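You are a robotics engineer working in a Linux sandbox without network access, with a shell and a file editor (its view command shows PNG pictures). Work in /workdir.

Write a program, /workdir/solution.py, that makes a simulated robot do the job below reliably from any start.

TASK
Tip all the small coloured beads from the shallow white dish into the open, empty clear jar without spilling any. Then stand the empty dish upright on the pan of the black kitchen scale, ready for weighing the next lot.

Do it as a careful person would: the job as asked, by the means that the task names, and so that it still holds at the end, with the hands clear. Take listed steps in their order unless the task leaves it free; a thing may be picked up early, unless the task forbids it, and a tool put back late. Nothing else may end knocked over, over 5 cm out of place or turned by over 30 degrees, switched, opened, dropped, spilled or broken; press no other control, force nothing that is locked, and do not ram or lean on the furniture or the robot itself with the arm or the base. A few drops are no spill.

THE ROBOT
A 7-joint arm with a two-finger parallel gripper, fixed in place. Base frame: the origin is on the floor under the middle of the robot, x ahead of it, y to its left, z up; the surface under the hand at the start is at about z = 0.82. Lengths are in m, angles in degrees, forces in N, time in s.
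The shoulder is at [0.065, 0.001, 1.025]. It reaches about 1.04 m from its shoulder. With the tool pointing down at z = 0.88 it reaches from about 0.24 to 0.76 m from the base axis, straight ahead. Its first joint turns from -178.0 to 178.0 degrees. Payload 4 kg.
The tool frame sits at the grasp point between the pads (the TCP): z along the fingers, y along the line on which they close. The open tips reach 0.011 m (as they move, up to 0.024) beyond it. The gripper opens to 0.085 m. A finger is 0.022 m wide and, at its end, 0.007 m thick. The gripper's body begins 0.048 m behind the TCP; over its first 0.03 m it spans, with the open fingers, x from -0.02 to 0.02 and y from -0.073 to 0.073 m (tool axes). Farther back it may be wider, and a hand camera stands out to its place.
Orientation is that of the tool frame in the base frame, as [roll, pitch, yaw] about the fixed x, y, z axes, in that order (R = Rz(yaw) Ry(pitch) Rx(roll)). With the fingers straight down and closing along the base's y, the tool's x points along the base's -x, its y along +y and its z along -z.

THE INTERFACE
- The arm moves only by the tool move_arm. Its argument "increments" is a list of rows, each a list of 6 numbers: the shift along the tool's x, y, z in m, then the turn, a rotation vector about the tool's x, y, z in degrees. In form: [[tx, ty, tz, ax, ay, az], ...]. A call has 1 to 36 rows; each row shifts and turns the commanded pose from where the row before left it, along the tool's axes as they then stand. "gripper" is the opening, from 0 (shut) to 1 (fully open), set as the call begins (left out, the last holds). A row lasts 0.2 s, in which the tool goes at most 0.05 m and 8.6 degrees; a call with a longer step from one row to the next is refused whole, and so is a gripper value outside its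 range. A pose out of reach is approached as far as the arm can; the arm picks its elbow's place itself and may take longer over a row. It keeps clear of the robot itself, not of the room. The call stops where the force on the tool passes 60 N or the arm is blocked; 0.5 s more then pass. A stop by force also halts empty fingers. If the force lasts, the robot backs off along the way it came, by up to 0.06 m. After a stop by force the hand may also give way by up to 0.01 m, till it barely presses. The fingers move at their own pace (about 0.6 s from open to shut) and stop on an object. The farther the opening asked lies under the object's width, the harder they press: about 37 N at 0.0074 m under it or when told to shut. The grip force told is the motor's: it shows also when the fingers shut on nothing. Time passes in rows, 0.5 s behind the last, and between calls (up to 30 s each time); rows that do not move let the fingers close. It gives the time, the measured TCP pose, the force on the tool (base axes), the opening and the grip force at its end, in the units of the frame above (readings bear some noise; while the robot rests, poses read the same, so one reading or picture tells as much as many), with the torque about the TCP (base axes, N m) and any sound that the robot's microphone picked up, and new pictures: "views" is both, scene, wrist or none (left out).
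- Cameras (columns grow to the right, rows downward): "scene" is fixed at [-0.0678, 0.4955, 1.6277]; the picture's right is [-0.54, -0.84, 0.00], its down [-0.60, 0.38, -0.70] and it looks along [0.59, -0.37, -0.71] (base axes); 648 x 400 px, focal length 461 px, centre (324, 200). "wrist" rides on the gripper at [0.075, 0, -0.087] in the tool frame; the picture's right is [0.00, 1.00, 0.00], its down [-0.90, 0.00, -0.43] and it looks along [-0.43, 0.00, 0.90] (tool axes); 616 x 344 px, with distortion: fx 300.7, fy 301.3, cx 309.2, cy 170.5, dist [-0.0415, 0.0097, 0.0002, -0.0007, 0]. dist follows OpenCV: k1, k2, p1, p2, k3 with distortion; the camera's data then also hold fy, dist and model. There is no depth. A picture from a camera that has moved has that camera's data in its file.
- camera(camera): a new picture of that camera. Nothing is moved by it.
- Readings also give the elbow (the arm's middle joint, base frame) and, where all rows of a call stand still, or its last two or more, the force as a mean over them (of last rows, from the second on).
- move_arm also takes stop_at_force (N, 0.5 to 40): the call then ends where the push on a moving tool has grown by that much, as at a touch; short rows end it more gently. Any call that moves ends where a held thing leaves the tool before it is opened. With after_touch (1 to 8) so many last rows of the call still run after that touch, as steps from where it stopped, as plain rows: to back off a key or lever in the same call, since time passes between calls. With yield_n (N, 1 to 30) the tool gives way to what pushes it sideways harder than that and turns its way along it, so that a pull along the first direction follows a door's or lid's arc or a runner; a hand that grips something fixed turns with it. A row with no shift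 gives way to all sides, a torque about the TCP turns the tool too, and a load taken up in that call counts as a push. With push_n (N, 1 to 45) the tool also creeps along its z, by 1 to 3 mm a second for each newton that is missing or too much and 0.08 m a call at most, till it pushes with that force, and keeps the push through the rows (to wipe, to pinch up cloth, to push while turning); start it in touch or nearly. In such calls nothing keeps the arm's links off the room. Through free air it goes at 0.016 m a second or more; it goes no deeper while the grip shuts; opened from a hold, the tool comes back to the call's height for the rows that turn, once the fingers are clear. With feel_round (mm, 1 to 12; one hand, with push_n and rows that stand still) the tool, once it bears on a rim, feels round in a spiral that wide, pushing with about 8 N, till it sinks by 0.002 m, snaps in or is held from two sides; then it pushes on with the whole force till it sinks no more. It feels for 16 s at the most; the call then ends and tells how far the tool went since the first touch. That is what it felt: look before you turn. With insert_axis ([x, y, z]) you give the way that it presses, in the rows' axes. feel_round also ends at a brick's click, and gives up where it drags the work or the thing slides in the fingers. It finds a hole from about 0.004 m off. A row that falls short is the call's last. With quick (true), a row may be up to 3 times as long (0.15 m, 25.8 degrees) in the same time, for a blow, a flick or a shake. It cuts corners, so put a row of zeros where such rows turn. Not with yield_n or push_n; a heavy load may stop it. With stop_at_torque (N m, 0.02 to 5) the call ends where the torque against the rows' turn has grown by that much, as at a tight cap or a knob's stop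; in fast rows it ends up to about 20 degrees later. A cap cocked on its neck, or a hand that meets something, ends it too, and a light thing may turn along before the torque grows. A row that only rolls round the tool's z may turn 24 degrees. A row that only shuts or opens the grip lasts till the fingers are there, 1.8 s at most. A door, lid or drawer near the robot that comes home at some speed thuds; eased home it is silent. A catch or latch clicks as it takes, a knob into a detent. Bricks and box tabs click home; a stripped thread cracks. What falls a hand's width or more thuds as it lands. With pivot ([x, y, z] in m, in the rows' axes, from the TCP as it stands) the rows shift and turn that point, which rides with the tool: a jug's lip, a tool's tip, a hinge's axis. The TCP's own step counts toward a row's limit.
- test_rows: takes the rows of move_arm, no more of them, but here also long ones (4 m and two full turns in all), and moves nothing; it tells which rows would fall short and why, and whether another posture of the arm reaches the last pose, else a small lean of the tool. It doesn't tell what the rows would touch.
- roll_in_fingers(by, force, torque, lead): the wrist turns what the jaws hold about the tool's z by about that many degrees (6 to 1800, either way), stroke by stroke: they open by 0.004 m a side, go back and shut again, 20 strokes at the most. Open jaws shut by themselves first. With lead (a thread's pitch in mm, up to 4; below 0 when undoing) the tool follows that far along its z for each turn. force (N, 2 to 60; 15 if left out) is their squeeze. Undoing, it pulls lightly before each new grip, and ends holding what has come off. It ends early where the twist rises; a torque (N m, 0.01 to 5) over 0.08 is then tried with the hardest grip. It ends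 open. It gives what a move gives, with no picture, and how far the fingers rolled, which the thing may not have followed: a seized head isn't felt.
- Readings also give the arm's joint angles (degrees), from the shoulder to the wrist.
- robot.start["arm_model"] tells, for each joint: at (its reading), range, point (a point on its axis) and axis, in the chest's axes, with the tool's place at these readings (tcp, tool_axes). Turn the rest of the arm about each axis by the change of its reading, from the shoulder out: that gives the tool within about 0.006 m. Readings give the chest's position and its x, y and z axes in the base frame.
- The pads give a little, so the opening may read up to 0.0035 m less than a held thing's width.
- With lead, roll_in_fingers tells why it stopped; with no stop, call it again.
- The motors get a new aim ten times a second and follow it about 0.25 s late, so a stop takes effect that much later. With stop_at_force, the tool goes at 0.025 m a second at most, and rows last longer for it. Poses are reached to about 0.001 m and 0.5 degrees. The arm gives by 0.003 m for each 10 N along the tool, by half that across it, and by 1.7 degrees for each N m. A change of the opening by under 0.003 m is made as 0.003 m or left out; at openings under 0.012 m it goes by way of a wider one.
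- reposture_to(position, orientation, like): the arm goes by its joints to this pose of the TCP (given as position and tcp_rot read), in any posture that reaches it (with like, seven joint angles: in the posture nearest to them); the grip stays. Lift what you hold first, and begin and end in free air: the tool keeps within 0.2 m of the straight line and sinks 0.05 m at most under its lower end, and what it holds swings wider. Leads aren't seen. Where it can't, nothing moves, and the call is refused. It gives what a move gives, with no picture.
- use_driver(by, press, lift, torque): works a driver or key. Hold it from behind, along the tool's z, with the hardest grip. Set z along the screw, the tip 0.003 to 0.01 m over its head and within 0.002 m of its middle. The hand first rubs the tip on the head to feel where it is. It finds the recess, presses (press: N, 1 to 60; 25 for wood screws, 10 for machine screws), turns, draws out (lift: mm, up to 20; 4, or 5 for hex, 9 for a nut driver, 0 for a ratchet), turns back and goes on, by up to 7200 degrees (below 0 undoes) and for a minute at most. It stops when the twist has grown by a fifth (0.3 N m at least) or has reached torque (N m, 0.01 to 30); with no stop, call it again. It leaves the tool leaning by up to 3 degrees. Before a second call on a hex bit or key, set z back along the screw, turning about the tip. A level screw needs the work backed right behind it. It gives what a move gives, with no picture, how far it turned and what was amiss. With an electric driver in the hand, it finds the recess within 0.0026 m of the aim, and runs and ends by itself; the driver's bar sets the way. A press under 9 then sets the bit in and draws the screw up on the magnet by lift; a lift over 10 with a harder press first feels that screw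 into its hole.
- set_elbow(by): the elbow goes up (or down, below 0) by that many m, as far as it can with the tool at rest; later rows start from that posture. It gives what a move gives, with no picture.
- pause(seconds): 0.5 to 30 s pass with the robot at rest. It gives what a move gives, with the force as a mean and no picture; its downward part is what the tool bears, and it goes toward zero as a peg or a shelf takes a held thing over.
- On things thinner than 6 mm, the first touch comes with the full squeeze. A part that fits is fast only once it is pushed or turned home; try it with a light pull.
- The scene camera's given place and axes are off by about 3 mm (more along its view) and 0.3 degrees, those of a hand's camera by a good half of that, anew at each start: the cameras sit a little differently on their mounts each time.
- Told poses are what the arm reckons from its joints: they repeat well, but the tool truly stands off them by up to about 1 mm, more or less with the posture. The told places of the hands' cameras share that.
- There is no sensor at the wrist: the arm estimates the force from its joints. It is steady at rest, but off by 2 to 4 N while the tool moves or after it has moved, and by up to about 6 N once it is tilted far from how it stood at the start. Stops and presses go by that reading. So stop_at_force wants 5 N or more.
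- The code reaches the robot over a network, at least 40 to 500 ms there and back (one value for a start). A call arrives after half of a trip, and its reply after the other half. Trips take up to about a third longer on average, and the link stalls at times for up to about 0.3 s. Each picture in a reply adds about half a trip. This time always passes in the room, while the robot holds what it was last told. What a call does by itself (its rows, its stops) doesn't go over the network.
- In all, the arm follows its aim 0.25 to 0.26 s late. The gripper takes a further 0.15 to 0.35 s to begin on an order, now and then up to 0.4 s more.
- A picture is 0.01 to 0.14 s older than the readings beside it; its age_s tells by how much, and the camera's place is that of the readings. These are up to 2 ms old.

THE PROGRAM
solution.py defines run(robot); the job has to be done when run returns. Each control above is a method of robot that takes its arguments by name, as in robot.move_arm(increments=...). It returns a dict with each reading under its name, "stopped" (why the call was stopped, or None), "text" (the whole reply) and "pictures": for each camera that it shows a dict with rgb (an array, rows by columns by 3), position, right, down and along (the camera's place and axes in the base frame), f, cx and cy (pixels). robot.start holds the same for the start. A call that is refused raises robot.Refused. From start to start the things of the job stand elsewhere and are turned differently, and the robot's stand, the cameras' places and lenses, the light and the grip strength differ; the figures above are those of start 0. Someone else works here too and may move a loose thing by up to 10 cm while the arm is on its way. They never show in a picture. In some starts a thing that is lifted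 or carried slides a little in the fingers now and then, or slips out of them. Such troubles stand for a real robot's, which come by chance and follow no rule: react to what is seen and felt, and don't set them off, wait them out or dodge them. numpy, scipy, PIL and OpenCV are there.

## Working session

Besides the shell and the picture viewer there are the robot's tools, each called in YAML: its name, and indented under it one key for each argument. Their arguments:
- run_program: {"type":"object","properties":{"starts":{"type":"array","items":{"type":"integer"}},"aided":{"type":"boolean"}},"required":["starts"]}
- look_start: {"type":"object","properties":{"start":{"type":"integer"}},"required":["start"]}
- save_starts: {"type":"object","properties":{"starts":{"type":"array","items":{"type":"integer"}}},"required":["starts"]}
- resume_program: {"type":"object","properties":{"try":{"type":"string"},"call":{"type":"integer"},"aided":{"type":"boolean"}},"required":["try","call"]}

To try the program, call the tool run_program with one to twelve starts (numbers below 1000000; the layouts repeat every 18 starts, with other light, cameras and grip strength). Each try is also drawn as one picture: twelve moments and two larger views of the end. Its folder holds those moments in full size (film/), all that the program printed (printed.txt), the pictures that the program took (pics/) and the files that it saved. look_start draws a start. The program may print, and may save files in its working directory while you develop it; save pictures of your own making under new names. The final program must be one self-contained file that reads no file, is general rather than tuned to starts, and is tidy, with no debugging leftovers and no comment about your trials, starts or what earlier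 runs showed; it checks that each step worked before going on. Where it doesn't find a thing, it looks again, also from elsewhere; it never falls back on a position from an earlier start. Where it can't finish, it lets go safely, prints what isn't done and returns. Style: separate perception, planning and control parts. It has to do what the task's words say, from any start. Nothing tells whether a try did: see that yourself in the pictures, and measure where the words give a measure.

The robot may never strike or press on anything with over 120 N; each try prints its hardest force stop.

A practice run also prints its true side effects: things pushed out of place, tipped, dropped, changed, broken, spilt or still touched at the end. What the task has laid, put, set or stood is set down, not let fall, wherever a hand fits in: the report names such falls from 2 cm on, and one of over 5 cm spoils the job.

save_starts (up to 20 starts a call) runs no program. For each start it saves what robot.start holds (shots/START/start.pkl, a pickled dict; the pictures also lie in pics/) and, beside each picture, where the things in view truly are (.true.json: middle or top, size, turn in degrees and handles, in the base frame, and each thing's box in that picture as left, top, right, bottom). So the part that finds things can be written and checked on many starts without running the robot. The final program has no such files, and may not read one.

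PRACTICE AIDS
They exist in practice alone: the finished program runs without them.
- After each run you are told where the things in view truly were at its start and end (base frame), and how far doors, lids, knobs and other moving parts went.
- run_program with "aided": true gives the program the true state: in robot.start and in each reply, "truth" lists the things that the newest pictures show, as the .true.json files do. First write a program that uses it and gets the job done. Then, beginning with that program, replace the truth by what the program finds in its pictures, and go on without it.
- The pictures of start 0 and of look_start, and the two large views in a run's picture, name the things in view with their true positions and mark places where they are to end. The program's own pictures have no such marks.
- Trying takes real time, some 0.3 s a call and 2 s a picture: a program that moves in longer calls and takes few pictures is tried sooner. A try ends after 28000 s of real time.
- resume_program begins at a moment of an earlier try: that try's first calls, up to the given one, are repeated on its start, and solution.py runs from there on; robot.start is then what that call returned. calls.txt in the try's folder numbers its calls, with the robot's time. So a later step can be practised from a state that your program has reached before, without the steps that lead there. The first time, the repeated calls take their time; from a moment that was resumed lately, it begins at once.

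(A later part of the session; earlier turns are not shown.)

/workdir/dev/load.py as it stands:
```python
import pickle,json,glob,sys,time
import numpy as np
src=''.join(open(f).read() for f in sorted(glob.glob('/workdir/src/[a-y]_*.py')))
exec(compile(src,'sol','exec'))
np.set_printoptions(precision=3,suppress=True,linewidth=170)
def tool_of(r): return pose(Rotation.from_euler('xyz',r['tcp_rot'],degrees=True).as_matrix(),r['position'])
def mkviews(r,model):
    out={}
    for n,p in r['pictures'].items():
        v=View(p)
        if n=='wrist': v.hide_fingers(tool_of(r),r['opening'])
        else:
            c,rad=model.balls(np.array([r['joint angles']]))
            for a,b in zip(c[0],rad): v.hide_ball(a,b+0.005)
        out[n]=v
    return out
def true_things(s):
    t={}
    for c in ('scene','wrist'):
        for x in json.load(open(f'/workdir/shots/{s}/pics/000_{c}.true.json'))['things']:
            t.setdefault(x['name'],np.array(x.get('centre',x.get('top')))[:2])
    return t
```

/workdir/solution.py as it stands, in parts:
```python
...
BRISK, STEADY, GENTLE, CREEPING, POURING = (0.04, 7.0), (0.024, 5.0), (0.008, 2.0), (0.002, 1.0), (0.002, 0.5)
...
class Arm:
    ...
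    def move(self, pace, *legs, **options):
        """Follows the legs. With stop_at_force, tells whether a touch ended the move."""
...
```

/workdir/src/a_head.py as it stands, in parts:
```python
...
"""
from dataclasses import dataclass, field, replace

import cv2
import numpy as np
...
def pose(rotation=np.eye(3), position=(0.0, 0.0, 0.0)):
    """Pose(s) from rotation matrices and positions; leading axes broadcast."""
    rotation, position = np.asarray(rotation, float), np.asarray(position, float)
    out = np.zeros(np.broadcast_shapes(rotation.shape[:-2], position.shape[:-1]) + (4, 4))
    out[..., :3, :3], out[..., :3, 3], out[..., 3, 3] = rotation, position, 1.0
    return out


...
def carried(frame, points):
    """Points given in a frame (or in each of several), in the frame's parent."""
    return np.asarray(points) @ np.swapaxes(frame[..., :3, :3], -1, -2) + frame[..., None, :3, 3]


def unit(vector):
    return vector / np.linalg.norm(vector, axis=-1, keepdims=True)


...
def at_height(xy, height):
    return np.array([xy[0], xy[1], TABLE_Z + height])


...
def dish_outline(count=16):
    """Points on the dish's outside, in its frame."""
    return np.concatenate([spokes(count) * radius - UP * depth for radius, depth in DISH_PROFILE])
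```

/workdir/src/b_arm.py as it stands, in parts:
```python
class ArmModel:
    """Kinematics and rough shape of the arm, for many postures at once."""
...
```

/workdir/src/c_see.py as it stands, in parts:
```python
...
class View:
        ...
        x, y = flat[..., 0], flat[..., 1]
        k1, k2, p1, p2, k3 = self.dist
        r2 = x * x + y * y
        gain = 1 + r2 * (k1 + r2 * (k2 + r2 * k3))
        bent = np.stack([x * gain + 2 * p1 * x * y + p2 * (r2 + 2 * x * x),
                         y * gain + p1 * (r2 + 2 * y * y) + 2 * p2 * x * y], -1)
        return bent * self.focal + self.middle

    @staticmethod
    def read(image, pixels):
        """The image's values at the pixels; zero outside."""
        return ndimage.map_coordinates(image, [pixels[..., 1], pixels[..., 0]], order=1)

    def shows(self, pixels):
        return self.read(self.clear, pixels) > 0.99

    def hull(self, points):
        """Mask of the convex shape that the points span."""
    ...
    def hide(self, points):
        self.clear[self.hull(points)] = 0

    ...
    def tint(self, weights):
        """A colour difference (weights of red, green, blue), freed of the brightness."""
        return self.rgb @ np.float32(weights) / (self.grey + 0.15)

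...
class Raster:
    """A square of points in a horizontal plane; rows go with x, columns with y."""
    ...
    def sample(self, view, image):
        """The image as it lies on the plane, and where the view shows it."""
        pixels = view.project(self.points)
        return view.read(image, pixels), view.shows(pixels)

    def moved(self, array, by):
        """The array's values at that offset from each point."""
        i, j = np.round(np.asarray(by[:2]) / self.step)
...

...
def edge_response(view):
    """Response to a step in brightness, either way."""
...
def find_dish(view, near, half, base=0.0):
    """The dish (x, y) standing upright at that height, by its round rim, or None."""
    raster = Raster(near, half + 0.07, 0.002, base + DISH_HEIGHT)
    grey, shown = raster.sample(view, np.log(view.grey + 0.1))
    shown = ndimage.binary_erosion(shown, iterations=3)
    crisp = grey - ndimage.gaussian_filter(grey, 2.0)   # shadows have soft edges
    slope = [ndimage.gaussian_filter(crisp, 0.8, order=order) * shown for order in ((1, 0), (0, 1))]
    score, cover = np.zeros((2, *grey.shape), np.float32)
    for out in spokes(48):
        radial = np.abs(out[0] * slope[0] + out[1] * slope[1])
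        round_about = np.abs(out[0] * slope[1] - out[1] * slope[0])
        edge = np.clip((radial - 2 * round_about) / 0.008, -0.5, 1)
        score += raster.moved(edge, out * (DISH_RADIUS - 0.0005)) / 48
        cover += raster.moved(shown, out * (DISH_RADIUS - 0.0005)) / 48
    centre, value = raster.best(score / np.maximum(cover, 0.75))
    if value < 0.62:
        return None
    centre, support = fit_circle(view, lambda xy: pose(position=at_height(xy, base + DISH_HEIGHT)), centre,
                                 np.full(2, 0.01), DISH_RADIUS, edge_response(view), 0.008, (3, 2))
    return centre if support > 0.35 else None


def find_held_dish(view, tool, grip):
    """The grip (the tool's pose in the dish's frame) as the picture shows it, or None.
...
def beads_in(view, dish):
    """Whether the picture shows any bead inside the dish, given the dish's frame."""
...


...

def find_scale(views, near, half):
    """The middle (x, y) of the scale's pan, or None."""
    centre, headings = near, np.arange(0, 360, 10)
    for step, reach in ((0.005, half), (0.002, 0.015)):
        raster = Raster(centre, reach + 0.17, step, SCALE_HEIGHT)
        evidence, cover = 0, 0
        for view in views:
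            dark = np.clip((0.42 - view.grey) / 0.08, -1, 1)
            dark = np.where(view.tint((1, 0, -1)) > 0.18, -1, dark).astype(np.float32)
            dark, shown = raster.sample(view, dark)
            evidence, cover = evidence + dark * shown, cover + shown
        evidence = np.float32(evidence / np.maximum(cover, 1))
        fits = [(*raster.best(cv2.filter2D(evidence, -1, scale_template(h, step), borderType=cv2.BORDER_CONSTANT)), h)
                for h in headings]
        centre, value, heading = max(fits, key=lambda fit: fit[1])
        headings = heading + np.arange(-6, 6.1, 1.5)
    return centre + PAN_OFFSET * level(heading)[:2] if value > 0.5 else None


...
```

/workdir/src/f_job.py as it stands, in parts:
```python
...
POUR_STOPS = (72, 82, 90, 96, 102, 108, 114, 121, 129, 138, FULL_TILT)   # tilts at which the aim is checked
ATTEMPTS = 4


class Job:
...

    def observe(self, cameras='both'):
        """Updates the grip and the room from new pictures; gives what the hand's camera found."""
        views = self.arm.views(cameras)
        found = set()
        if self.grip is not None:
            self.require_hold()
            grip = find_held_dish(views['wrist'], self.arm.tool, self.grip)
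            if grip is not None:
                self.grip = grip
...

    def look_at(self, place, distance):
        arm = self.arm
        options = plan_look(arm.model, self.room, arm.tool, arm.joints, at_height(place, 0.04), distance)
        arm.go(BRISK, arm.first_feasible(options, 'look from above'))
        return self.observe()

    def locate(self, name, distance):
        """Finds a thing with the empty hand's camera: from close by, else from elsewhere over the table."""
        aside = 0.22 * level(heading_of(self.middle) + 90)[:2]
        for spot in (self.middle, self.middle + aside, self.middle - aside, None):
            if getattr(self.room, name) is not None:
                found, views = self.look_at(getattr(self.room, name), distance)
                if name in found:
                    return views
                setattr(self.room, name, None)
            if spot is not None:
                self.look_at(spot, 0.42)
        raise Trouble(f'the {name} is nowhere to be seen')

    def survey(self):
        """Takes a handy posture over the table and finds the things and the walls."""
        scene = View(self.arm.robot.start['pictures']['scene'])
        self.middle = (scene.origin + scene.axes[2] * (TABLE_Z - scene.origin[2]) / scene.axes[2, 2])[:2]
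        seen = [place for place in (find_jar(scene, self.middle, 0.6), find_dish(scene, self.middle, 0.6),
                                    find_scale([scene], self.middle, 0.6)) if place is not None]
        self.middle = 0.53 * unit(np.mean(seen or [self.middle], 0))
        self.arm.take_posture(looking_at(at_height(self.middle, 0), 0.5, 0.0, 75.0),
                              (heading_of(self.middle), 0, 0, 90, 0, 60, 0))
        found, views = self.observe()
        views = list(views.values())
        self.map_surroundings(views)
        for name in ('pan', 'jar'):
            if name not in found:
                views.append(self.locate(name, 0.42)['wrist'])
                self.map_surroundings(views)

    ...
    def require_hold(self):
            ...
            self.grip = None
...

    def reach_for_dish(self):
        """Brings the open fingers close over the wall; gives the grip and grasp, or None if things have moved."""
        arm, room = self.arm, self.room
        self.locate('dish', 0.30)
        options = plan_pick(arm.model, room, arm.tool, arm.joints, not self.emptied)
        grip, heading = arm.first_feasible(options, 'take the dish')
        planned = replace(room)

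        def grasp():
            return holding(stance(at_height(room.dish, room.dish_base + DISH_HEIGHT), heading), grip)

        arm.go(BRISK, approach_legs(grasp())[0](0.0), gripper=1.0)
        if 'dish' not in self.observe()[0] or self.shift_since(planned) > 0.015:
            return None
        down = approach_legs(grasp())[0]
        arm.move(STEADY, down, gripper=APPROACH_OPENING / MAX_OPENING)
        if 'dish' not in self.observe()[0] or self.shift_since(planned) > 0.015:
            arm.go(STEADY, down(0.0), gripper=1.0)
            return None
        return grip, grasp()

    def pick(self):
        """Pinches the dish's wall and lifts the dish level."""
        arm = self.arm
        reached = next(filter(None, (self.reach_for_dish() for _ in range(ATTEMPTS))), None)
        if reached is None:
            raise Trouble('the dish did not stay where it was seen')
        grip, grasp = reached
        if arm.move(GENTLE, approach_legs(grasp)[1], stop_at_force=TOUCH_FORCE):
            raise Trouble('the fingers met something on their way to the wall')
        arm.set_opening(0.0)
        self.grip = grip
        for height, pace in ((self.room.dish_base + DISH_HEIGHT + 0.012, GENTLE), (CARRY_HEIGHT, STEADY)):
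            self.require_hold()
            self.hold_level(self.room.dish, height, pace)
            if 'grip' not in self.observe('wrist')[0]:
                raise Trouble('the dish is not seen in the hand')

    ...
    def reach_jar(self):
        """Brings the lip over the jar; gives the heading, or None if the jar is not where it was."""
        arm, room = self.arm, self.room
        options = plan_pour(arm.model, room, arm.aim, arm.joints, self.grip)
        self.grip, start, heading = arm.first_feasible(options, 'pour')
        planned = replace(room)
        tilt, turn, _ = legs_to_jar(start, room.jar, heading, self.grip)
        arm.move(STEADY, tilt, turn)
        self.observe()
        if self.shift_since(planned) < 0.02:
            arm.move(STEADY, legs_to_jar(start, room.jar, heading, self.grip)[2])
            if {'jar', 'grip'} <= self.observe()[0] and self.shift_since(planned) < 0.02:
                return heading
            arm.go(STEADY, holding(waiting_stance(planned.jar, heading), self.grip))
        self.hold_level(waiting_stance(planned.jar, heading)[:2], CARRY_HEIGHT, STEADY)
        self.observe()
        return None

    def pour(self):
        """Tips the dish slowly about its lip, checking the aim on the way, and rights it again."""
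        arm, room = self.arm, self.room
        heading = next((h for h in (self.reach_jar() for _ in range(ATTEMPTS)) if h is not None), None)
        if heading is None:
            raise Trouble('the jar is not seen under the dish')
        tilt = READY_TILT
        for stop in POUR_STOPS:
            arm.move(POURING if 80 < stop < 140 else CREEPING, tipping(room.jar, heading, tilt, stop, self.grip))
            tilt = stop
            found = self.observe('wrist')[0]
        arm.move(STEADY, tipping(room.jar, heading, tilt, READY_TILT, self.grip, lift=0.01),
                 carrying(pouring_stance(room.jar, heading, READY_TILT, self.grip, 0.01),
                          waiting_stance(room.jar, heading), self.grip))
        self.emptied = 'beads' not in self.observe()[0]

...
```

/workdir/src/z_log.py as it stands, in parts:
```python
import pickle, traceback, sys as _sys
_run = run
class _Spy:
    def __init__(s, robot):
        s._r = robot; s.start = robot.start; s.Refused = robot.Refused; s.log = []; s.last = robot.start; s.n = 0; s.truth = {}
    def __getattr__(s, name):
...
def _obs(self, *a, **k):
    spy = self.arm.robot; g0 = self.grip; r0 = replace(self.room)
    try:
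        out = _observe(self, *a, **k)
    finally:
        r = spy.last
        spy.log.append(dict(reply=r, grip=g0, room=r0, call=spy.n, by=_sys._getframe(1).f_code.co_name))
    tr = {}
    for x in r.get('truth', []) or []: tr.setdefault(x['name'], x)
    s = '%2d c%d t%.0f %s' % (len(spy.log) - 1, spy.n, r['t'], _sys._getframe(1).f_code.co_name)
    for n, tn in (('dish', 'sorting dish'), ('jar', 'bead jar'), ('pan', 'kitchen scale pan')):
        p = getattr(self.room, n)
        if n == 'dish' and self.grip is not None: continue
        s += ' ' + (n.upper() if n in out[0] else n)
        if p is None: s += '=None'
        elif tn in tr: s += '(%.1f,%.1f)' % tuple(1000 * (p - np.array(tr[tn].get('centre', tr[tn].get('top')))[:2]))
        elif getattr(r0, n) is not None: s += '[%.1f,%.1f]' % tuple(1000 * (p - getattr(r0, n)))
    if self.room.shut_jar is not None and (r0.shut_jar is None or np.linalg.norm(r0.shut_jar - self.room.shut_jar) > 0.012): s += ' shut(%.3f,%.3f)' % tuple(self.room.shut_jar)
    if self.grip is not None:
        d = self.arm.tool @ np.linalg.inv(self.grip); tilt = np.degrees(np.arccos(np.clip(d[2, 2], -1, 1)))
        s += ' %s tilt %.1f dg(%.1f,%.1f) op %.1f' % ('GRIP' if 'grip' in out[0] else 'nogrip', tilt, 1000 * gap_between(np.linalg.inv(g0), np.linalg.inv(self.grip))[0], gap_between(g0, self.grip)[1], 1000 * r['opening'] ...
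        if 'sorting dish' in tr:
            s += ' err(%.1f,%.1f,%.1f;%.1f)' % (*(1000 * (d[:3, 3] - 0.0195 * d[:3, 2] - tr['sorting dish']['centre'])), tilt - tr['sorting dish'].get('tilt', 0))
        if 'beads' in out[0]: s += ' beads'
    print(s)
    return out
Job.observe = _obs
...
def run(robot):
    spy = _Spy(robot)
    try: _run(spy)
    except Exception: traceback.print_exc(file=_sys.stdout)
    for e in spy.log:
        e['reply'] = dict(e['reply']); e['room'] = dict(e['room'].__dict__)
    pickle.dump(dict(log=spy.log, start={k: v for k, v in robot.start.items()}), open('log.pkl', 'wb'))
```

View /workdir/runs/008_start0/film.png

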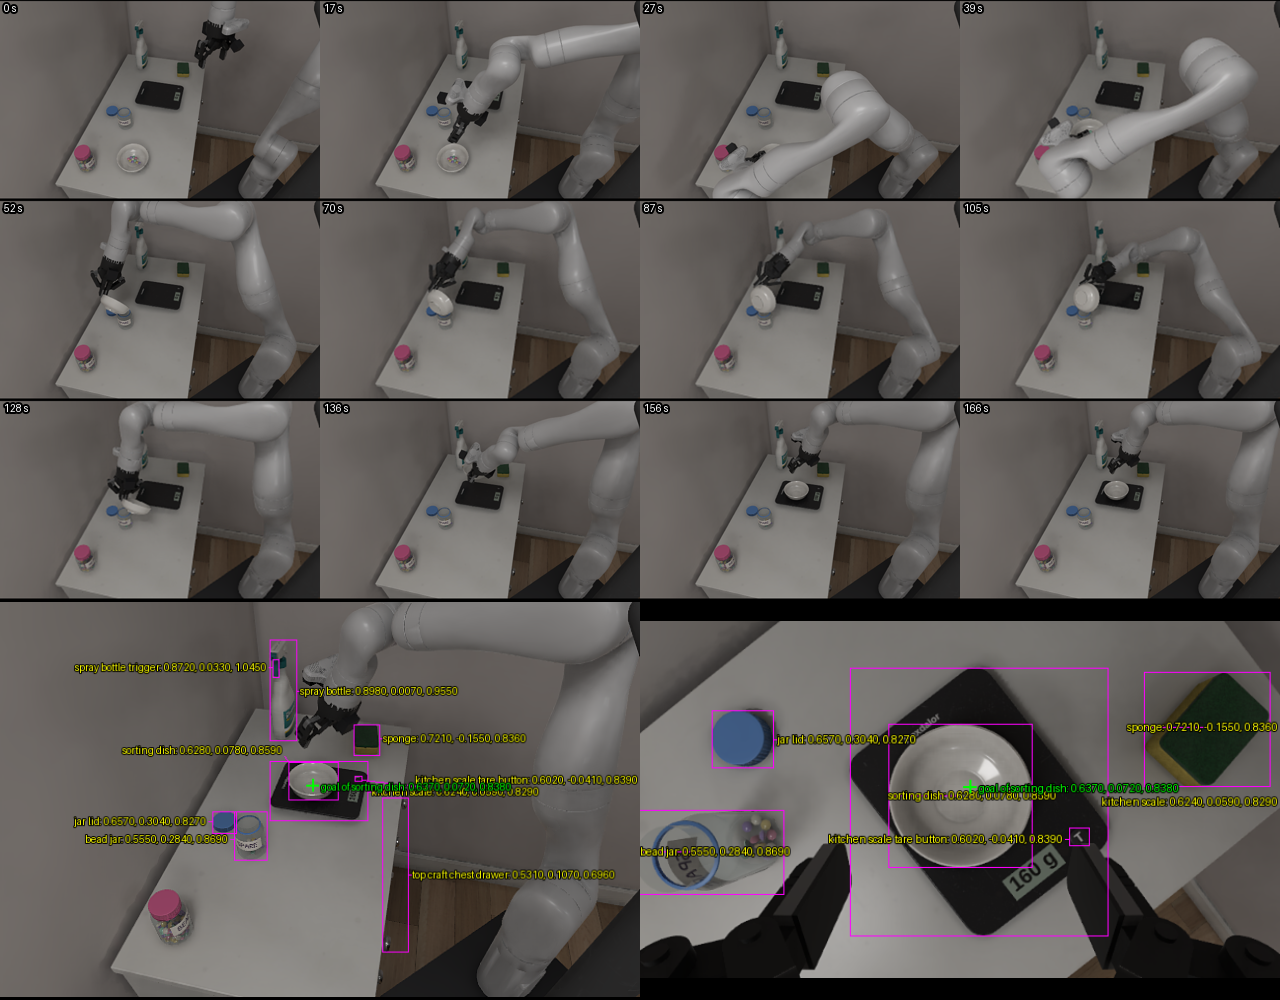

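```bash
cd /workdir; head -8 runs/008_start0/printed.txt; cat > sheet.py <<'EOF'
import sys,pickle,cv2,numpy as np
run,cam,cols,scale=sys.argv[1],sys.argv[2],int(sys.argv[3]),float(sys.argv[4])
import glob
L=pickle.load(open(glob.glob(f'/workdir/runs/{run}*/log.pkl')[0],'rb'))['log']
idx=[int(x) for x in sys.argv[5:]] or range(len(L))
ims=[]
for i in idx:
    if i>=len(L) or cam not in L[i]['reply']['pictures']: continue
    a=L[i]['reply']['pictures'][cam]['rgb'][...,::-1].astype(np.float32)
    a=np.clip(a*225/np.percentile(a,97),0,255).astype(np.uint8)
    a=cv2.resize(a,None,fx=scale,fy=scale,interpolation=cv2.INTER_AREA if scale<1 else cv2.INTER_CUBIC)
    cv2.putText(a,str(i%len(L)),(5,18),0,0.6,(0,255,255),2); ims.append(a)
while len(ims)%cols: ims.append(np.zeros_like(ims[0]))
cv2.imwrite('/workdir/m.png',np.vstack([np.hstack(ims[i:i+cols]) for i in range(0,len(ims),cols)]))
EOF
python3 sheet.py 008 wrist 4 0.7 3 4 5 6 7 10 12 14 15 16 17 18 19 20 22 23
```

```text
 0 c2 t11 survey DISH(-1.0,0.2) JAR(-0.7,1.4) PAN(-3.4,-0.8) shut(0.453,0.498)
 1 c5 t17 look_at DISH(-0.6,0.7) JAR(-0.8,1.1) pan[0.0,0.0]
  plan take the dish side 1 b 6 h 90 merit 5.34 n 6 [ 73  33  -8  86  48  80 -89] from [ 38   2 -13 110   5  43 -11]
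 2 c8 t24 reach_for_dish DISH(-0.1,1.7) JAR(-1.2,1.3) PAN(-9.1,7.4)
 3 c10 t27 reach_for_dish DISH(4.2,-0.7) jar(-1.2,1.3) PAN(-19.9,13.2)
 4 c14 t36 pick jar(-1.2,1.3) pan(-19.9,13.2) GRIP tilt 4.6 dg(2.0,4.8) op 6.7 err(0.5,0.4,-1.7;2.6) beads
 5 c16 t40 pick JAR(-1.0,1.1) PAN(-7.6,6.4) GRIP tilt 2.3 dg(1.7,2.1) op 6.1 err(-0.8,1.1,0.1;-1.7) beads
  plan pour side 1 b 141 h -63 merit 2.47 n 37 [-19  77 -31  62 -67  97 -13] from [ 81  30   4  90  46  73 -91]
```

View /workdir/m.png

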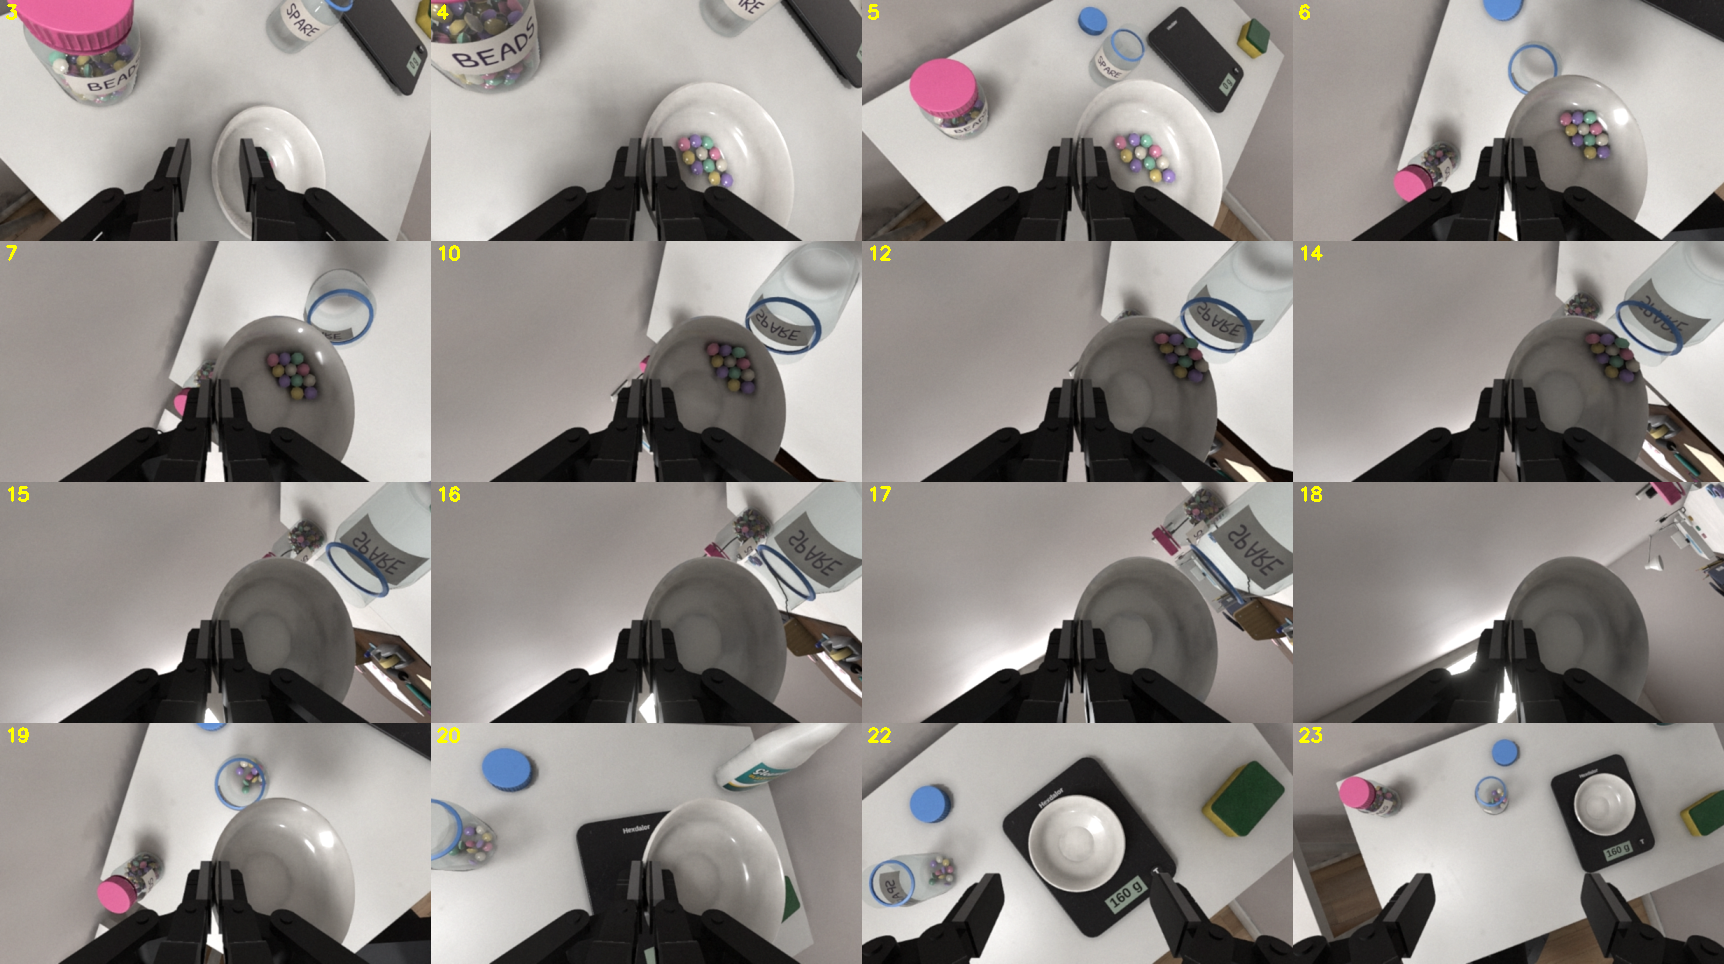

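```bash
cd /workdir; cat >> dev/load.py <<'EOF'
def load_run(run):
    d=pickle.load(open(glob.glob(f'/workdir/runs/{run}*/log.pkl')[0],'rb')); return d['log'],ArmModel(d['start'])
def truth_of(r):
    tr={}
    for x in r.get('truth',[]) or []: tr.setdefault(x['name'],x)
    return tr
EOF
cat > dev/r1.py <<'EOF'
exec(open('/workdir/dev/load.py').read())
L,M=load_run('008')
ob=Raster.best
def b(self,s):
    r=ob(self,s); print('   best',r); return r
Raster.best=b
of=fit_circle
def fit_circle(*a):
    r=of(*a); print('   fit',r); return r
for i in (1,2,3,22,23,24):
    V=mkviews(L[i]['reply'],M); t=truth_of(L[i]['reply'])['sorting dish']; print(i,t)
    find_dish(V['wrist'],t['centre'][:2],0.14,0.018*(i>20))
print(L[22]['reply']['truth'])
EOF
python3 dev/r1.py
```

```text
1 {'name': 'sorting dish', 'centre': [0.371, 0.343, 0.841], 'size': [0.12, 0.117, 0.041], 'yaw': 115.0, 'tilt': 0, 'foot_top_z': [0.82, 0.861]}
   best (array([0.371, 0.343]), 0.9241090416908264)
   fit (array([0.37 , 0.344]), np.float64(0.9333333333333333))
2 {'name': 'sorting dish', 'centre': [0.371, 0.343, 0.841], 'size': [0.12, 0.117, 0.041], 'yaw': 115.0, 'tilt': 0, 'foot_top_z': [0.82, 0.861]}
   best (array([0.371, 0.343]), 0.9136327505111694)
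   fit (array([0.371, 0.345]), np.float64(0.9333333333333333))
3 {'name': 'sorting dish', 'centre': [0.371, 0.343, 0.841], 'size': [0.12, 0.117, 0.041], 'yaw': 115.0, 'tilt': 0, 'foot_top_z': [0.82, 0.861]}
   best (array([0.377, 0.347]), 0.870459258556366)
   fit (array([0.374, 0.346]), np.float64(0.6))
22 {'name': 'sorting dish', 'centre': [0.628, 0.078, 0.859], 'size': [0.12, 0.117, 0.041], 'yaw': 159.0, 'tilt': 0, 'foot_top_z': [0.838, 0.879]}
   best (array([0.622, 0.078]), 1.0)
   fit (array([0.626, 0.079]), np.float64(0.8555555555555555))
23 {'name': 'sorting dish', 'centre': [0.628, 0.078, 0.859], 'size': [0.12, 0.117, 0.041], 'yaw': 159.0, 'tilt': 0, 'foot_top_z': [0.838, 0.879]}
   best (array([0.618, 0.076]), 1.0)
   fit (array([0.625, 0.079]), np.float64(0.9777777777777777))
24 {'name': 'sorting dish', 'centre': [0.628, 0.078, 0.859], 'size': [0.12, 0.117, 0.041], 'yaw': 159.0, 'tilt': 0, 'foot_top_z': [0.838, 0.879]}
   best (array([0.622, 0.076]), 1.0)
   fit (array([0.626, 0.078]), np.float64(0.8666666666666667))
[{'name': 'sorting dish', 'centre': [0.628, 0.078, 0.859], 'size': [0.12, 0.117, 0.041], 'yaw': 159.0, 'tilt': 0, 'foot_top_z': [0.838, 0.879]}, {'name': 'bead jar', 'centre': [0.555, 0.284, 0.869], 'size': [0.064, 0.064, 0.098], 'yaw': -128.0, 'tilt': 0, 'foot_top_z': [0.82, 0.918]}, {'name': 'kitchen scale pan', 'top': [0.637, 0.072, 0.838], 'size': [0.146, 0.14], 'yaw': -45.0}, {'name': 'kitchen scale', 'centre': [0.624, 0.059, 0.829], 'size': [0.17, 0.22, 0.018], 'yaw': -45.0, 'tilt': 0, 'foot_top_z': [0.82, 0.838]}, {'name': 'kitchen scale tare button', 'centre': [0.602, -0.041, 0.839], 'handles': [[0.602, -0.041, 0.841]], 'moves': 'slides', 'axis': [0.0, 0.0, -1.0], 'now': -0.0, 'shut_open': [0.0, 0.002]}, {'name': 'spray bottle trigger', 'centre':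 [0.872, 0.033, 1.045], 'handles': [[0.867, 0.038, 1.04]], 'moves': 'turns', 'axis': [-0.71, -0.71, 0.0], 'pivot': [0.875, 0.03, 1.068], 'now': -0.0, 'shut_open': [0.0, 20.0]}, {'name': 'jar lid', 'centre': [0.657, 0.304, 0.827], 'size': [0.054, 0.054, 0.015], 'yaw': -45.0, 'tilt': 0, 'foot_top_z': [0.82, 0.835]}, {'name': 'sponge', 'centre': [0.721, -0.155, 0.836], 'corners': [[0.775, -0.156, 0.823], [0.702, -0.105, 0.823], [0.667, -0.154, 0.823], [0.741, -0.206, 0.837]], 'top_z': 0.852}, {'name': 'spray bottle', 'centre': [0.898, 0.007, 0.955], 'size': [0.111, 0.058, 0.27], 'yaw': -45.0, 'tilt': 0, 'foot_top_z': [0.82, 1.09]}, {'name': 'top craft chest drawer', 'centre': [0.531, 0.107, 0.696], 'handles': [[0.25, 0.129, 0.715], [0.553, -0.174, 0.715]], 'moves': 'slides', 'axis': [-0.71, -0.71, 0.0], 'now': 0.0, 'shut_open': [0.0, 0.373]}]
```

```bash
cd /workdir; python3 - <<'EOF'
p='src/c_see.py'; s=open(p).read()
s=s.replace("edge = np.clip((radial - 2 * round_about) / 0.008, -0.5, 1)\n        score","edge = np.clip((radial - 2 * round_about) / 0.008, -0.5, 1) + 0.5 * np.minimum(radial, 0.3)\n        score")
s=s.replace("DISH_RADIUS, edge_response(view), 0.008, (3, 2))","DISH_RADIUS, edge_response(view), 0.008, (4, 3, 2))")
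s=s.replace('''    @staticmethod
    def read(''','''    def steepness(self, point):
        """The angle under the horizon at which the camera sees a point."""
        return np.degrees(np.arcsin(unit(self.origin - point)[2]))

    @staticmethod
    def read(''')
open(p,'w').write(s)
p='src/f_job.py'; s=open(p).read()
a=s.index("    def observe(");b=s.index("    def look_at(")
s=s[:a]+'''    def observe(self, subject=None, cameras='both'):
        """Updates the grip and the room from new pictures; gives what the hand's camera found, and the views.

        The subject is measured anew. The other things, seen less well, change only if they have clearly moved.
        """
        views, found = self.arm.views(cameras), set()
        finders = {'jar': find_jar, 'shut_jar': find_shut_jar, 'pan': find_scale}
        if self.grip is None:
            finders['dish'] = partial(find_dish, base=self.room.dish_base)
        else:
            found = self.observe_held_dish(views)
        for name, find in finders.items():
            last = getattr(self.room, name)
            near, half = (self.middle, 0.6) if last is None else (last, 0.14)
            for camera in sorted(views, reverse=True):
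                if views[camera].steepness(at_height(near, 0.06)) < (10 if name == subject else 28):
                    continue
                place = find(views[camera], near, half)
                if place is None:
                    continue
                doubt = 0.03 if camera == 'scene' else 0.0 if name == subject else DOUBT[name]
                if last is None or np.linalg.norm(place - last) > doubt:
                    setattr(self.room, name, place)
                if camera == 'wrist':
                    found.add(name)
                break
        return found, views

    def observe_held_dish(self, views):
        """Measures how the dish sits in the fingers and looks for beads in it; then masks it."""
        self.require_hold()
        found, grip = set(), find_held_dish(views['wrist'], self.arm.tool, self.grip)
        if grip is not None:
            self.grip = grip
            found.add('grip')
        dish = self.arm.tool @ np.linalg.inv(self.grip)
        if beads_in(views['wrist'], dish):
            found.add('beads')
        for view in views.values():
            view.hide(carried(dish, 1.03 * dish_outline(32)))
        return found

'''+s[b:]
s=s.replace("ATTEMPTS = 4\n","DOUBT = {'dish': 0.008, 'jar': 0.008, 'shut_jar': 0.02, 'pan': 0.03}   # of a thing seen in passing\nATTEMPTS = 4\n")
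s=s.replace("def look_at(self, place, distance):","def look_at(self, place, distance, subject=None):")
s=s.replace("""'look from above'))
        return self.observe()""","""'look from above'))
        return self.observe(subject)""")
s=s.replace("self.look_at(getattr(self.room, name), distance)","self.look_at(getattr(self.room, name), distance, name)")
s=s.replace("find_scale([scene], self.middle, 0.6)","find_scale(scene, self.middle, 0.6)")
s=s.replace("""gripper=1.0)
        if 'dish' not in self.observe()[0]""","""gripper=1.0)
        if 'dish' not in self.observe()[0]""")
s=s.replace("self.observe('wrist')[0]:\n                raise","self.observe(cameras='wrist')[0]:\n                raise")
s=s.replace("""        arm.move(STEADY, tilt, turn)
        self.observe()""","""        arm.move(STEADY, tilt, turn)
        self.observe('jar')""")
s=s.replace("{'jar', 'grip'} <= self.observe()[0]","{'jar', 'grip'} <= self.observe('jar')[0]")
s=s.replace("found = self.observe('wrist')[0]","found = self.observe('jar', 'wrist')[0]")
s=s.replace("        self.observe('wrist')\n","        self.observe(cameras='wrist')\n")
open(p,'w').write(s)
p='src/c_see.py'; s=open(p).read()
s=s.replace("def find_scale(views, near, half):","def find_scale(view, near, half):")
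s=s.replace('''    centre, headings = near, np.arange(0, 360, 10)
''','''    dark = np.where(view.tint((1, 0, -1)) > 0.18, -1, np.clip((0.42 - view.grey) / 0.08, -1, 1))
    centre, headings = near, np.arange(0, 360, 10)
''')
a=s.index("        evidence, cover = 0, 0\n"); b=s.index("        fits = [")
s=s[:a]+"        evidence = np.float32(np.multiply(*raster.sample(view, dark)))\n"+s[b:]
open(p,'w').write(s)
EOF
sed -i 's/^import cv2$/import cv2/; s/from dataclasses import dataclass, field, replace/from dataclasses import dataclass, field, replace\nfrom functools import partial/' src/a_head.py
python3 dev/r1.py | grep -v "^\[" | cut -c1-100
python3 - <<'EOF'
p='/workdir/src/z_log.py'; s=open(p).read()
s=s.replace("    print(s)\n    return out","    _say(s)\n    return out")
s=s.replace("print('  ","_say('  ").replace("try: _run(spy)\n    except Exception: traceback.print_exc(file=_sys.stdout)","try: _run(spy)\n    except Exception: traceback.print_exc(file=_sys.stdout)\n    open('trace.txt', 'w').write('\\n'.join(_lines) + '\\n')")
s=s.replace("_run = run\n","_run = run\n_lines = []\ndef _say(*a): _lines.append(' '.join(map(str, a)))\n")
open(p,'w').write(s)
EOF
cat src/[a-z]_*.py > solution.py
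```

```text
1 {'name': 'sorting dish', 'centre': [0.371, 0.343, 0.841], 'size': [0.12, 0.117, 0.041], 'yaw': 115
   best (array([0.371, 0.343]), 0.9615374803543091)
   fit (array([0.37 , 0.344]), np.float64(0.9777777777777777))
2 {'name': 'sorting dish', 'centre': [0.371, 0.343, 0.841], 'size': [0.12, 0.117, 0.041], 'yaw': 115
   best (array([0.371, 0.343]), 0.9392386674880981)
   fit (array([0.371, 0.345]), np.float64(0.9222222222222223))
3 {'name': 'sorting dish', 'centre': [0.371, 0.343, 0.841], 'size': [0.12, 0.117, 0.041], 'yaw': 115
   best (array([0.377, 0.347]), 0.8895977139472961)
   fit (array([0.373, 0.346]), np.float64(0.4222222222222222))
22 {'name': 'sorting dish', 'centre': [0.628, 0.078, 0.859], 'size': [0.12, 0.117, 0.041], 'yaw': 15
   best (array([0.628, 0.076]), 1.0917607545852661)
   fit (array([0.628, 0.08 ]), np.float64(0.05555555555555555))
23 {'name': 'sorting dish', 'centre': [0.628, 0.078, 0.859], 'size': [0.12, 0.117, 0.041], 'yaw': 15
   best (array([0.624, 0.078]), 1.0850393772125244)
   fit (array([0.626, 0.079]), np.float64(0.9))
24 {'name': 'sorting dish', 'centre': [0.628, 0.078, 0.859], 'size': [0.12, 0.117, 0.041], 'yaw': 15
   best (array([0.63 , 0.078]), 1.0687553882598877)
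   fit (array([0.628, 0.08 ]), np.float64(0.07777777777777778))
```

run_program:
  starts: [2,3,4,5,6,7]
  aided: true

```text
start 2: the program ran to its end; ended at 149 s after 58 calls; force stops 0; side effects: spilled 7 ml or g; spilled 7 ml, and the words allow no drop; something was spilt; picture: runs/009_start2/film.png
truly, at the start (base frame, m): sorting dish middle [0.286, 0.371, 0.841], turned -36.0 degrees; bead jar middle [0.433, 0.4, 0.869], turned -19.0 degrees; kitchen scale pan top [0.554, 0.06, 0.838], turned -45.0 degrees; jar lid middle [0.372, 0.485, 0.914], turned -45.0 degrees; bead jar middle [0.372, 0.485, 0.869], turned -45.0 degrees
truly, at the end (base frame, m): sorting dish middle [0.554, 0.06, 0.859], turned -98.0 degrees; bead jar middle [0.433, 0.4, 0.869], turned -19.0 degrees; kitchen scale pan top [0.554, 0.06, 0.838], turned -45.0 degrees; kitchen scale middle [0.542, 0.047, 0.829], turned -45.0 degrees; kitchen scale tare button middle [0.52, -0.053, 0.839], slid to -0.0 (shut 0.0, open 0.002); sponge middle [0.721, -0.085, 0.836]; spray bottle trigger middle [0.872, 0.104, 1.045], turned to -0.0 degrees (shut 0.0, open 20.0); top craft chest drawer middle [0.531, 0.178, 0.696], slid to 0.0 (shut 0.0, open 0.373); spray bottle middle [0.898, 0.078, 0.955], turned -45.0 degrees; jar lid middle [0.657, 0.375, 0.827], turned -45.0 degrees
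truly, parts that move: top craft chest drawer slides from 0 (shut) to 373 (open) mm: 0 at the start, 0 to 0 on the way, 0 at the end; kitchen scale tare button slides from 0 (shut) to 2 (open) mm: -0 at the start, -0 to -0 on the way, -0 at the end; spray bottle trigger turns from 0 (shut) to 20 (open) degrees: -0 at the start, -0 to -0 on the way, -0 at the end; second craft chest drawer slides from 0 (shut) to 373 (open) mm: 0 at the start, 0 to 0 on the way, 0 at the end
done True True

start 3: the program ran to its end; ended at 142 s after 59 calls; force stops 0; side effects: none; picture: runs/009_start3/film.png
truly, at the start (base frame, m): sorting dish middle [0.318, 0.255, 0.841], turned 144.0 degrees; bead jar middle [0.428, 0.339, 0.869], turned -35.0 degrees; kitchen scale pan top [0.645, 0.15, 0.838], turned -45.0 degrees
truly, at the end (base frame, m): sorting dish middle [0.643, 0.149, 0.859], turned 138.0 degrees; bead jar middle [0.428, 0.339, 0.869], turned -35.0 degrees; kitchen scale pan top [0.645, 0.15, 0.838], turned -45.0 degrees; kitchen scale middle [0.632, 0.137, 0.829], turned -45.0 degrees; kitchen scale tare button middle [0.61, 0.037, 0.839], slid to -0.0 (shut 0.0, open 0.002); spray bottle trigger middle [0.872, 0.104, 1.045], turned to -0.0 degrees (shut 0.0, open 20.0); jar lid middle [0.658, 0.375, 0.827], turned -45.0 degrees; spray bottle middle [0.898, 0.078, 0.955], turned -45.0 degrees; sponge middle [0.721, -0.085, 0.836]
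truly, parts that move: kitchen scale tare button slides from 0 (shut) to 2 (open) mm: -0 at the start, -0 to -0 on the way, -0 at the end; top craft chest drawer slides from 0 (shut) to 373 (open) mm: 0 at the start, 0 to 0 on the way, 0 at the end; spray bottle trigger turns from 0 (shut) to 20 (open) degrees: -0 at the start, -0 to -0 on the way, -0 at the end
done True True

start 4: the program ran to its end; ended at 83 s after 30 calls; force stops 0; side effects: dish tipped; dish is still touched; picture: runs/009_start4/film.png
truly, at the start (base frame, m): sorting dish middle [0.264, 0.431, 0.841], turned -76.0 degrees; bead jar middle [0.602, 0.514, 0.869], turned -57.0 degrees; kitchen scale pan top [0.649, 0.225, 0.838], turned -45.0 degrees; kitchen scale tare button middle [0.614, 0.113, 0.839], slid to -0.0 (shut 0.0, open 0.002)
truly, at the end (base frame, m): sorting dish middle [0.594, 0.507, 0.985], turned 137.0 degrees; bead jar middle [0.602, 0.514, 0.869], turned -57.0 degrees; kitchen scale pan top [0.649, 0.225, 0.838], turned -45.0 degrees; jar lid middle [0.657, 0.446, 0.827], turned -45.0 degrees; jar lid middle [0.466, 0.651, 0.914], turned -45.0 degrees; bead jar middle [0.466, 0.651, 0.869], turned -45.0 degrees; kitchen scale middle [0.636, 0.212, 0.829], turned -45.0 degrees; top craft chest drawer middle [0.531, 0.249, 0.696], slid to 0.0 (shut 0.0, open 0.373); spray bottle trigger middle [0.872, 0.175, 1.045], turned to -0.0 degrees (shut 0.0, open 20.0); spray bottle middle [0.898, 0.149, 0.955], turned -45.0 degrees
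truly, parts that move: kitchen scale tare button slides from 0 (shut) to 2 (open) mm: -0 at the start, -0 to -0 on the way, -0 at the end; top craft chest drawer slides from 0 (shut) to 373 (open) mm: 0 at the start, 0 to 0 on the way, 0 at the end; second craft chest drawer slides from 0 (shut) to 373 (open) mm: 0 at the start, 0 to 0 on the way, 0 at the end; spray bottle trigger turns from 0 (shut) to 20 (open) degrees: -0 at the start, -0 to -0 on the way, -0 at the end
Traceback (most recent call last):
  File "solution.py", line 1136, in run
    try: _run(spy)
         ~~~~^^^^^
  File "solution.py", line 1073, in run
    job.pour()
    ~~~~~~~~^^
  File "solution.py", line 1020, in pour
    arm.move(POURING if 80 < stop < 140 else CREEPING, tipping(room.jar, heading, tilt, stop, self.grip))
    ~~~~~~~~^^^^^^^^^^^^^^^^^^^^^^^^^^^^^^^^^^^^^^^^^^^^^^^^^^^^^^^^^^^^^^^^^^^^^^^^^^^^^^^^^^^^^^^^^^^^^
  File "solution.py", line 792, in move
    raise Trouble(reply['stopped'] or 'the arm fell short of a pose')
<run_path>.Trouble: the arm fell short of a pose

start 5: the program ran to its end; ended at 137 s after 58 calls; force stops 0; side effects: none; picture: runs/009_start5/film.png
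truly, at the start (base frame, m): sorting dish middle [0.278, 0.359, 0.841], turned 112.0 degrees; bead jar middle [0.423, 0.224, 0.869], turned -130.0 degrees; kitchen scale pan top [0.643, 0.219, 0.838], turned -45.0 degrees; kitchen scale tare button middle [0.609, 0.107, 0.839], slid to -0.0 (shut 0.0, open 0.002); kitchen scale middle [0.631, 0.207, 0.829], turned -45.0 degrees
truly, at the end (base frame, m): sorting dish middle [0.641, 0.22, 0.859], turned 95.0 degrees; bead jar middle [0.423, 0.224, 0.869], turned -130.0 degrees; kitchen scale pan top [0.643, 0.219, 0.838], turned -45.0 degrees; kitchen scale middle [0.631, 0.207, 0.829], turned -45.0 degrees; kitchen scale tare button middle [0.609, 0.107, 0.839], slid to -0.0 (shut 0.0, open 0.002); spray bottle trigger middle [0.837, 0.139, 1.045], turned to -0.0 degrees (shut 0.0, open 20.0); jar lid middle [0.622, 0.41, 0.827], turned -45.0 degrees; spray bottle middle [0.863, 0.113, 0.955], turned -45.0 degrees; sponge middle [0.686, -0.049, 0.836]
truly, parts that move: kitchen scale tare button slides from 0 (shut) to 2 (open) mm: -0 at the start, -0 to -0 on the way, -0 at the end; top craft chest drawer slides from 0 (shut) to 373 (open) mm: 0 at the start, 0 to 0 on the way, 0 at the end; spray bottle trigger turns from 0 (shut) to 20 (open) degrees: -0 at the start, -0 to -0 on the way, -0 at the end
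done True True

start 6: the program ran to its end; ended at 138 s after 58 calls; force stops 0; side effects: none; picture: runs/009_start6/film.png
truly, at the start (base frame, m): sorting dish middle [0.346, 0.293, 0.841], turned 61.0 degrees; bead jar middle [0.523, 0.426, 0.869], turned 35.0 degrees; kitchen scale pan top [0.663, 0.168, 0.838], turned -45.0 degrees
truly, at the end (base frame, m): sorting dish middle [0.66, 0.169, 0.859], turned 44.0 degrees; bead jar middle [0.523, 0.426, 0.869], turned 35.0 degrees; kitchen scale pan top [0.663, 0.168, 0.838], turned -45.0 degrees; kitchen scale middle [0.651, 0.156, 0.829], turned -45.0 degrees; kitchen scale tare button middle [0.629, 0.056, 0.839], slid to -0.0 (shut 0.0, open 0.002); spray bottle trigger middle [0.872, 0.104, 1.045], turned to -0.0 degrees (shut 0.0, open 20.0); jar lid middle [0.658, 0.375, 0.827], turned -45.0 degrees; spray bottle middle [0.898, 0.078, 0.955], turned -45.0 degrees; sponge middle [0.721, -0.085, 0.836]; top craft chest drawer middle [0.532, 0.178, 0.696], slid to 0.0 (shut 0.0, open 0.373)
truly, parts that move: top craft chest drawer slides from 0 (shut) to 373 (open) mm: 0 at the start, 0 to 0 on the way, 0 at the end; kitchen scale tare button slides from 0 (shut) to 2 (open) mm: -0 at the start, -0 to -0 on the way, -0 at the end; second craft chest drawer slides from 0 (shut) to 373 (open) mm: 0 at the start, 0 to 0 on the way, 0 at the end; spray bottle trigger turns from 0 (shut) to 20 (open) degrees: -0 at the start, -0 to -0 on the way, -0 at the end
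done True True

start 7: the program ran to its end; ended at 138 s after 58 calls; force stops 0; side effects: none; picture: runs/009_start7/film.png
truly, at the start (base frame, m): sorting dish middle [0.251, 0.436, 0.841], turned -92.0 degrees; bead jar middle [0.435, 0.34, 0.869], turned 81.0 degrees; kitchen scale pan top [0.597, 0.107, 0.838], turned -45.0 degrees; jar lid middle [0.415, 0.533, 0.914], turned -45.0 degrees; bead jar middle [0.415, 0.533, 0.869], turned -45.0 degrees
truly, at the end (base frame, m): sorting dish middle [0.594, 0.107, 0.859], turned -138.0 degrees; bead jar middle [0.435, 0.34, 0.869], turned 81.0 degrees; kitchen scale pan top [0.597, 0.107, 0.838], turned -45.0 degrees; kitchen scale middle [0.585, 0.094, 0.829], turned -45.0 degrees; kitchen scale tare button middle [0.563, -0.005, 0.839], slid to -0.0 (shut 0.0, open 0.002); sponge middle [0.686, -0.049, 0.836]; spray bottle middle [0.863, 0.113, 0.955], turned -45.0 degrees; jar lid middle [0.622, 0.41, 0.827], turned -45.0 degrees
truly, parts that move: kitchen scale tare button slides from 0 (shut) to 2 (open) mm: -0 at the start, -0 to -0 on the way, -0 at the end
done True True
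```

```bash
cd /workdir; cat runs/009_start2/trace.txt | cut -c1-170; grep -h "plan\|call" runs/009_start4/trace.txt | cut -c1-200; tail -3 runs/009_start4/trace.txt; python3 sheet.py 009_start2 wrist 4 0.7 1 5 6 7 9 10 11 12 13 14 15 16 17 18 19 22
```

```text
 0 c2 t11 survey DISH(2.3,-2.3) JAR(1.8,-1.7) PAN(0.2,-1.1) shut(0.373,0.482)
 1 c5 t16 look_at DISH(2.3,-1.4) JAR(1.8,-1.7) pan(0.2,-1.1)
  plan take the dish side 1 b 6 h 98 merit 5.05 n 6 [ 82  31 -12  89  48  83 -94] from [ 52  -2 -10 114   5  43 -12]
 2 c8 t22 reach_for_dish DISH(2.3,-1.4) JAR(1.8,-1.7) pan(0.2,-1.1)
 3 c10 t25 reach_for_dish DISH(2.3,-1.4) JAR(1.8,-1.7) pan(0.2,-1.1)
 4 c14 t32 pick jar(1.8,-1.7) pan(0.2,-1.1) GRIP tilt 3.4 dg(1.9,3.4) op 7.2 err(1.3,-2.1,-2.1;1.4) beads
 5 c16 t36 pick JAR(1.8,-1.7) pan(0.2,-1.1) GRIP tilt 0.9 dg(1.3,0.7) op 7.2 err(2.4,-2.8,-3.3;-0.1) beads
  plan pour side 1 b 119 h -63 merit 1.92 n 31 [ -8  76 -36  69 -60  91 -22] from [ 88  29  -3  91  46  78 -94]
 6 c19 t43 reach_jar JAR(-0.7,-2.4) pan(0.2,-1.1) GRIP tilt 45.4 dg(2.0,1.0) op 7.2 err(-1.0,-2.2,-2.8;0.4) beads
 7 c21 t46 reach_jar JAR(-0.5,-1.4) pan(0.2,-1.1) GRIP tilt 62.1 dg(0.8,0.5) op 7.2 err(-2.4,-1.2,-3.7;0.1) beads
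 8 c23 t51 pour JAR(-0.6,-1.1) pan(0.2,-1.1) GRIP tilt 71.7 dg(2.4,1.0) op 7.2 err(-0.2,-1.1,-1.4;0.7) beads
 9 c25 t58 pour JAR(-0.4,-0.9) pan(0.2,-1.1) GRIP tilt 82.1 dg(0.4,0.4) op 7.2 err(-0.5,-0.7,-2.4;0.1) beads
10 c27 t64 pour JAR(-0.2,-1.0) pan(0.2,-1.1) GRIP tilt 90.0 dg(2.0,1.0) op 7.2 err(-2.6,0.2,-3.1;1.0) beads
11 c29 t69 pour JAR(-0.5,-0.8) pan(0.2,-1.1) GRIP tilt 95.7 dg(1.8,1.0) op 7.2 err(-3.9,1.8,-3.7;0.7) beads
12 c31 t74 pour JAR(-0.2,-1.1) pan(0.2,-1.1) GRIP tilt 101.6 dg(1.5,0.8) op 7.2 err(-3.4,1.2,-3.1;-0.4) beads
13 c33 t79 pour JAR(-0.4,-1.0) pan(0.2,-1.1) GRIP tilt 106.2 dg(15.1,6.3) op 7.2 err(-15.7,11.9,-7.0;-1.8) beads
14 c35 t87 pour JAR(-0.1,-1.2) pan(0.2,-1.1) GRIP tilt 115.1 dg(17.3,7.3) op 7.2 err(-1.6,1.0,-1.9;-0.9)
15 c37 t95 pour JAR(0.1,-1.3) pan(0.2,-1.1) GRIP tilt 116.7 dg(8.7,4.8) op 7.2 err(-9.3,7.9,-2.3;-4.3)
16 c39 t102 pour jar(0.1,-1.3) pan(0.2,-1.1) GRIP tilt 129.7 dg(2.8,1.6) op 7.2 err(-10.8,9.7,2.0;-4.3)
17 c41 t109 pour jar(0.1,-1.3) pan(0.2,-1.1) GRIP tilt 137.4 dg(1.2,0.3) op 7.2 err(-11.2,10.4,3.4;-3.6)
18 c43 t117 pour jar(0.1,-1.3) pan(0.2,-1.1) GRIP tilt 151.5 dg(2.0,2.0) op 7.2 err(-9.1,10.1,7.1;-2.5)
19 c45 t124 pour JAR(0.1,-1.3) pan(0.2,-1.1) GRIP tilt 47.1 dg(15.9,6.4) op 7.2 err(1.2,-1.3,0.9;-0.9)
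  plan set the dish down  h -77 merit 2.91 n 18 [ 40  45  18  59  30  90 -79] from [ 45  32   0  62  -2  81 -84]
20 c48 t130 set_down jar(0.1,-1.3) pan(0.2,-1.1) GRIP tilt 2.6 dg(3.5,2.5) op 7.2 err(0.8,2.3,3.0;1.6)
21 c50 t134 lower jar(0.1,-1.3) pan(0.2,-1.1) GRIP tilt 3.6 dg(5.8,3.5) op 7.2 err(0.5,-1.2,-0.0;-0.4)
  call 52 t 138.3 go stopped in row 9: the force on the tool changed by as much as was asked; the commanded pose now lies on the row's line, as far along as the tool got 
22 c58 t149 look_at DISH(0.6,-1.8) jar(0.1,-1.3) pan(0.2,-1.1)
  plan take the dish side -1 b -6 h 8 merit 3.98 n 6 [ 20  27 -18  97 -43  60  76] from [ 54   3 -15 109   8  44 -15]
  plan pour side -1 b -96 h -411 merit 1.06 n 6 [  6  81 -26  48 -81  97 -79] from [ 17  28 -29  95 -32  56  65]
  call 30 t 83.2 pour None [0.5821, 0.4463, 1.0091] 0.0048 [1.3, -0.8, -1.9] SHORT
 9 c26 t69 pour JAR(-2.3,2.4) pan(-6.3,-1.0) GRIP tilt 81.9 dg(4.6,9.3) op 4.8 err(-7.6,28.2,-11.5;22.9) beads
10 c29 t80 pour JAR(-3.0,2.3) pan(-6.3,-1.0) GRIP tilt 91.8 dg(2.9,6.6) op 4.8 err(-14.4,29.8,-7.7;24.8) beads
  call 30 t 83.2 pour None [0.5821, 0.4463, 1.0091] 0.0048 [1.3, -0.8, -1.9] SHORT
```

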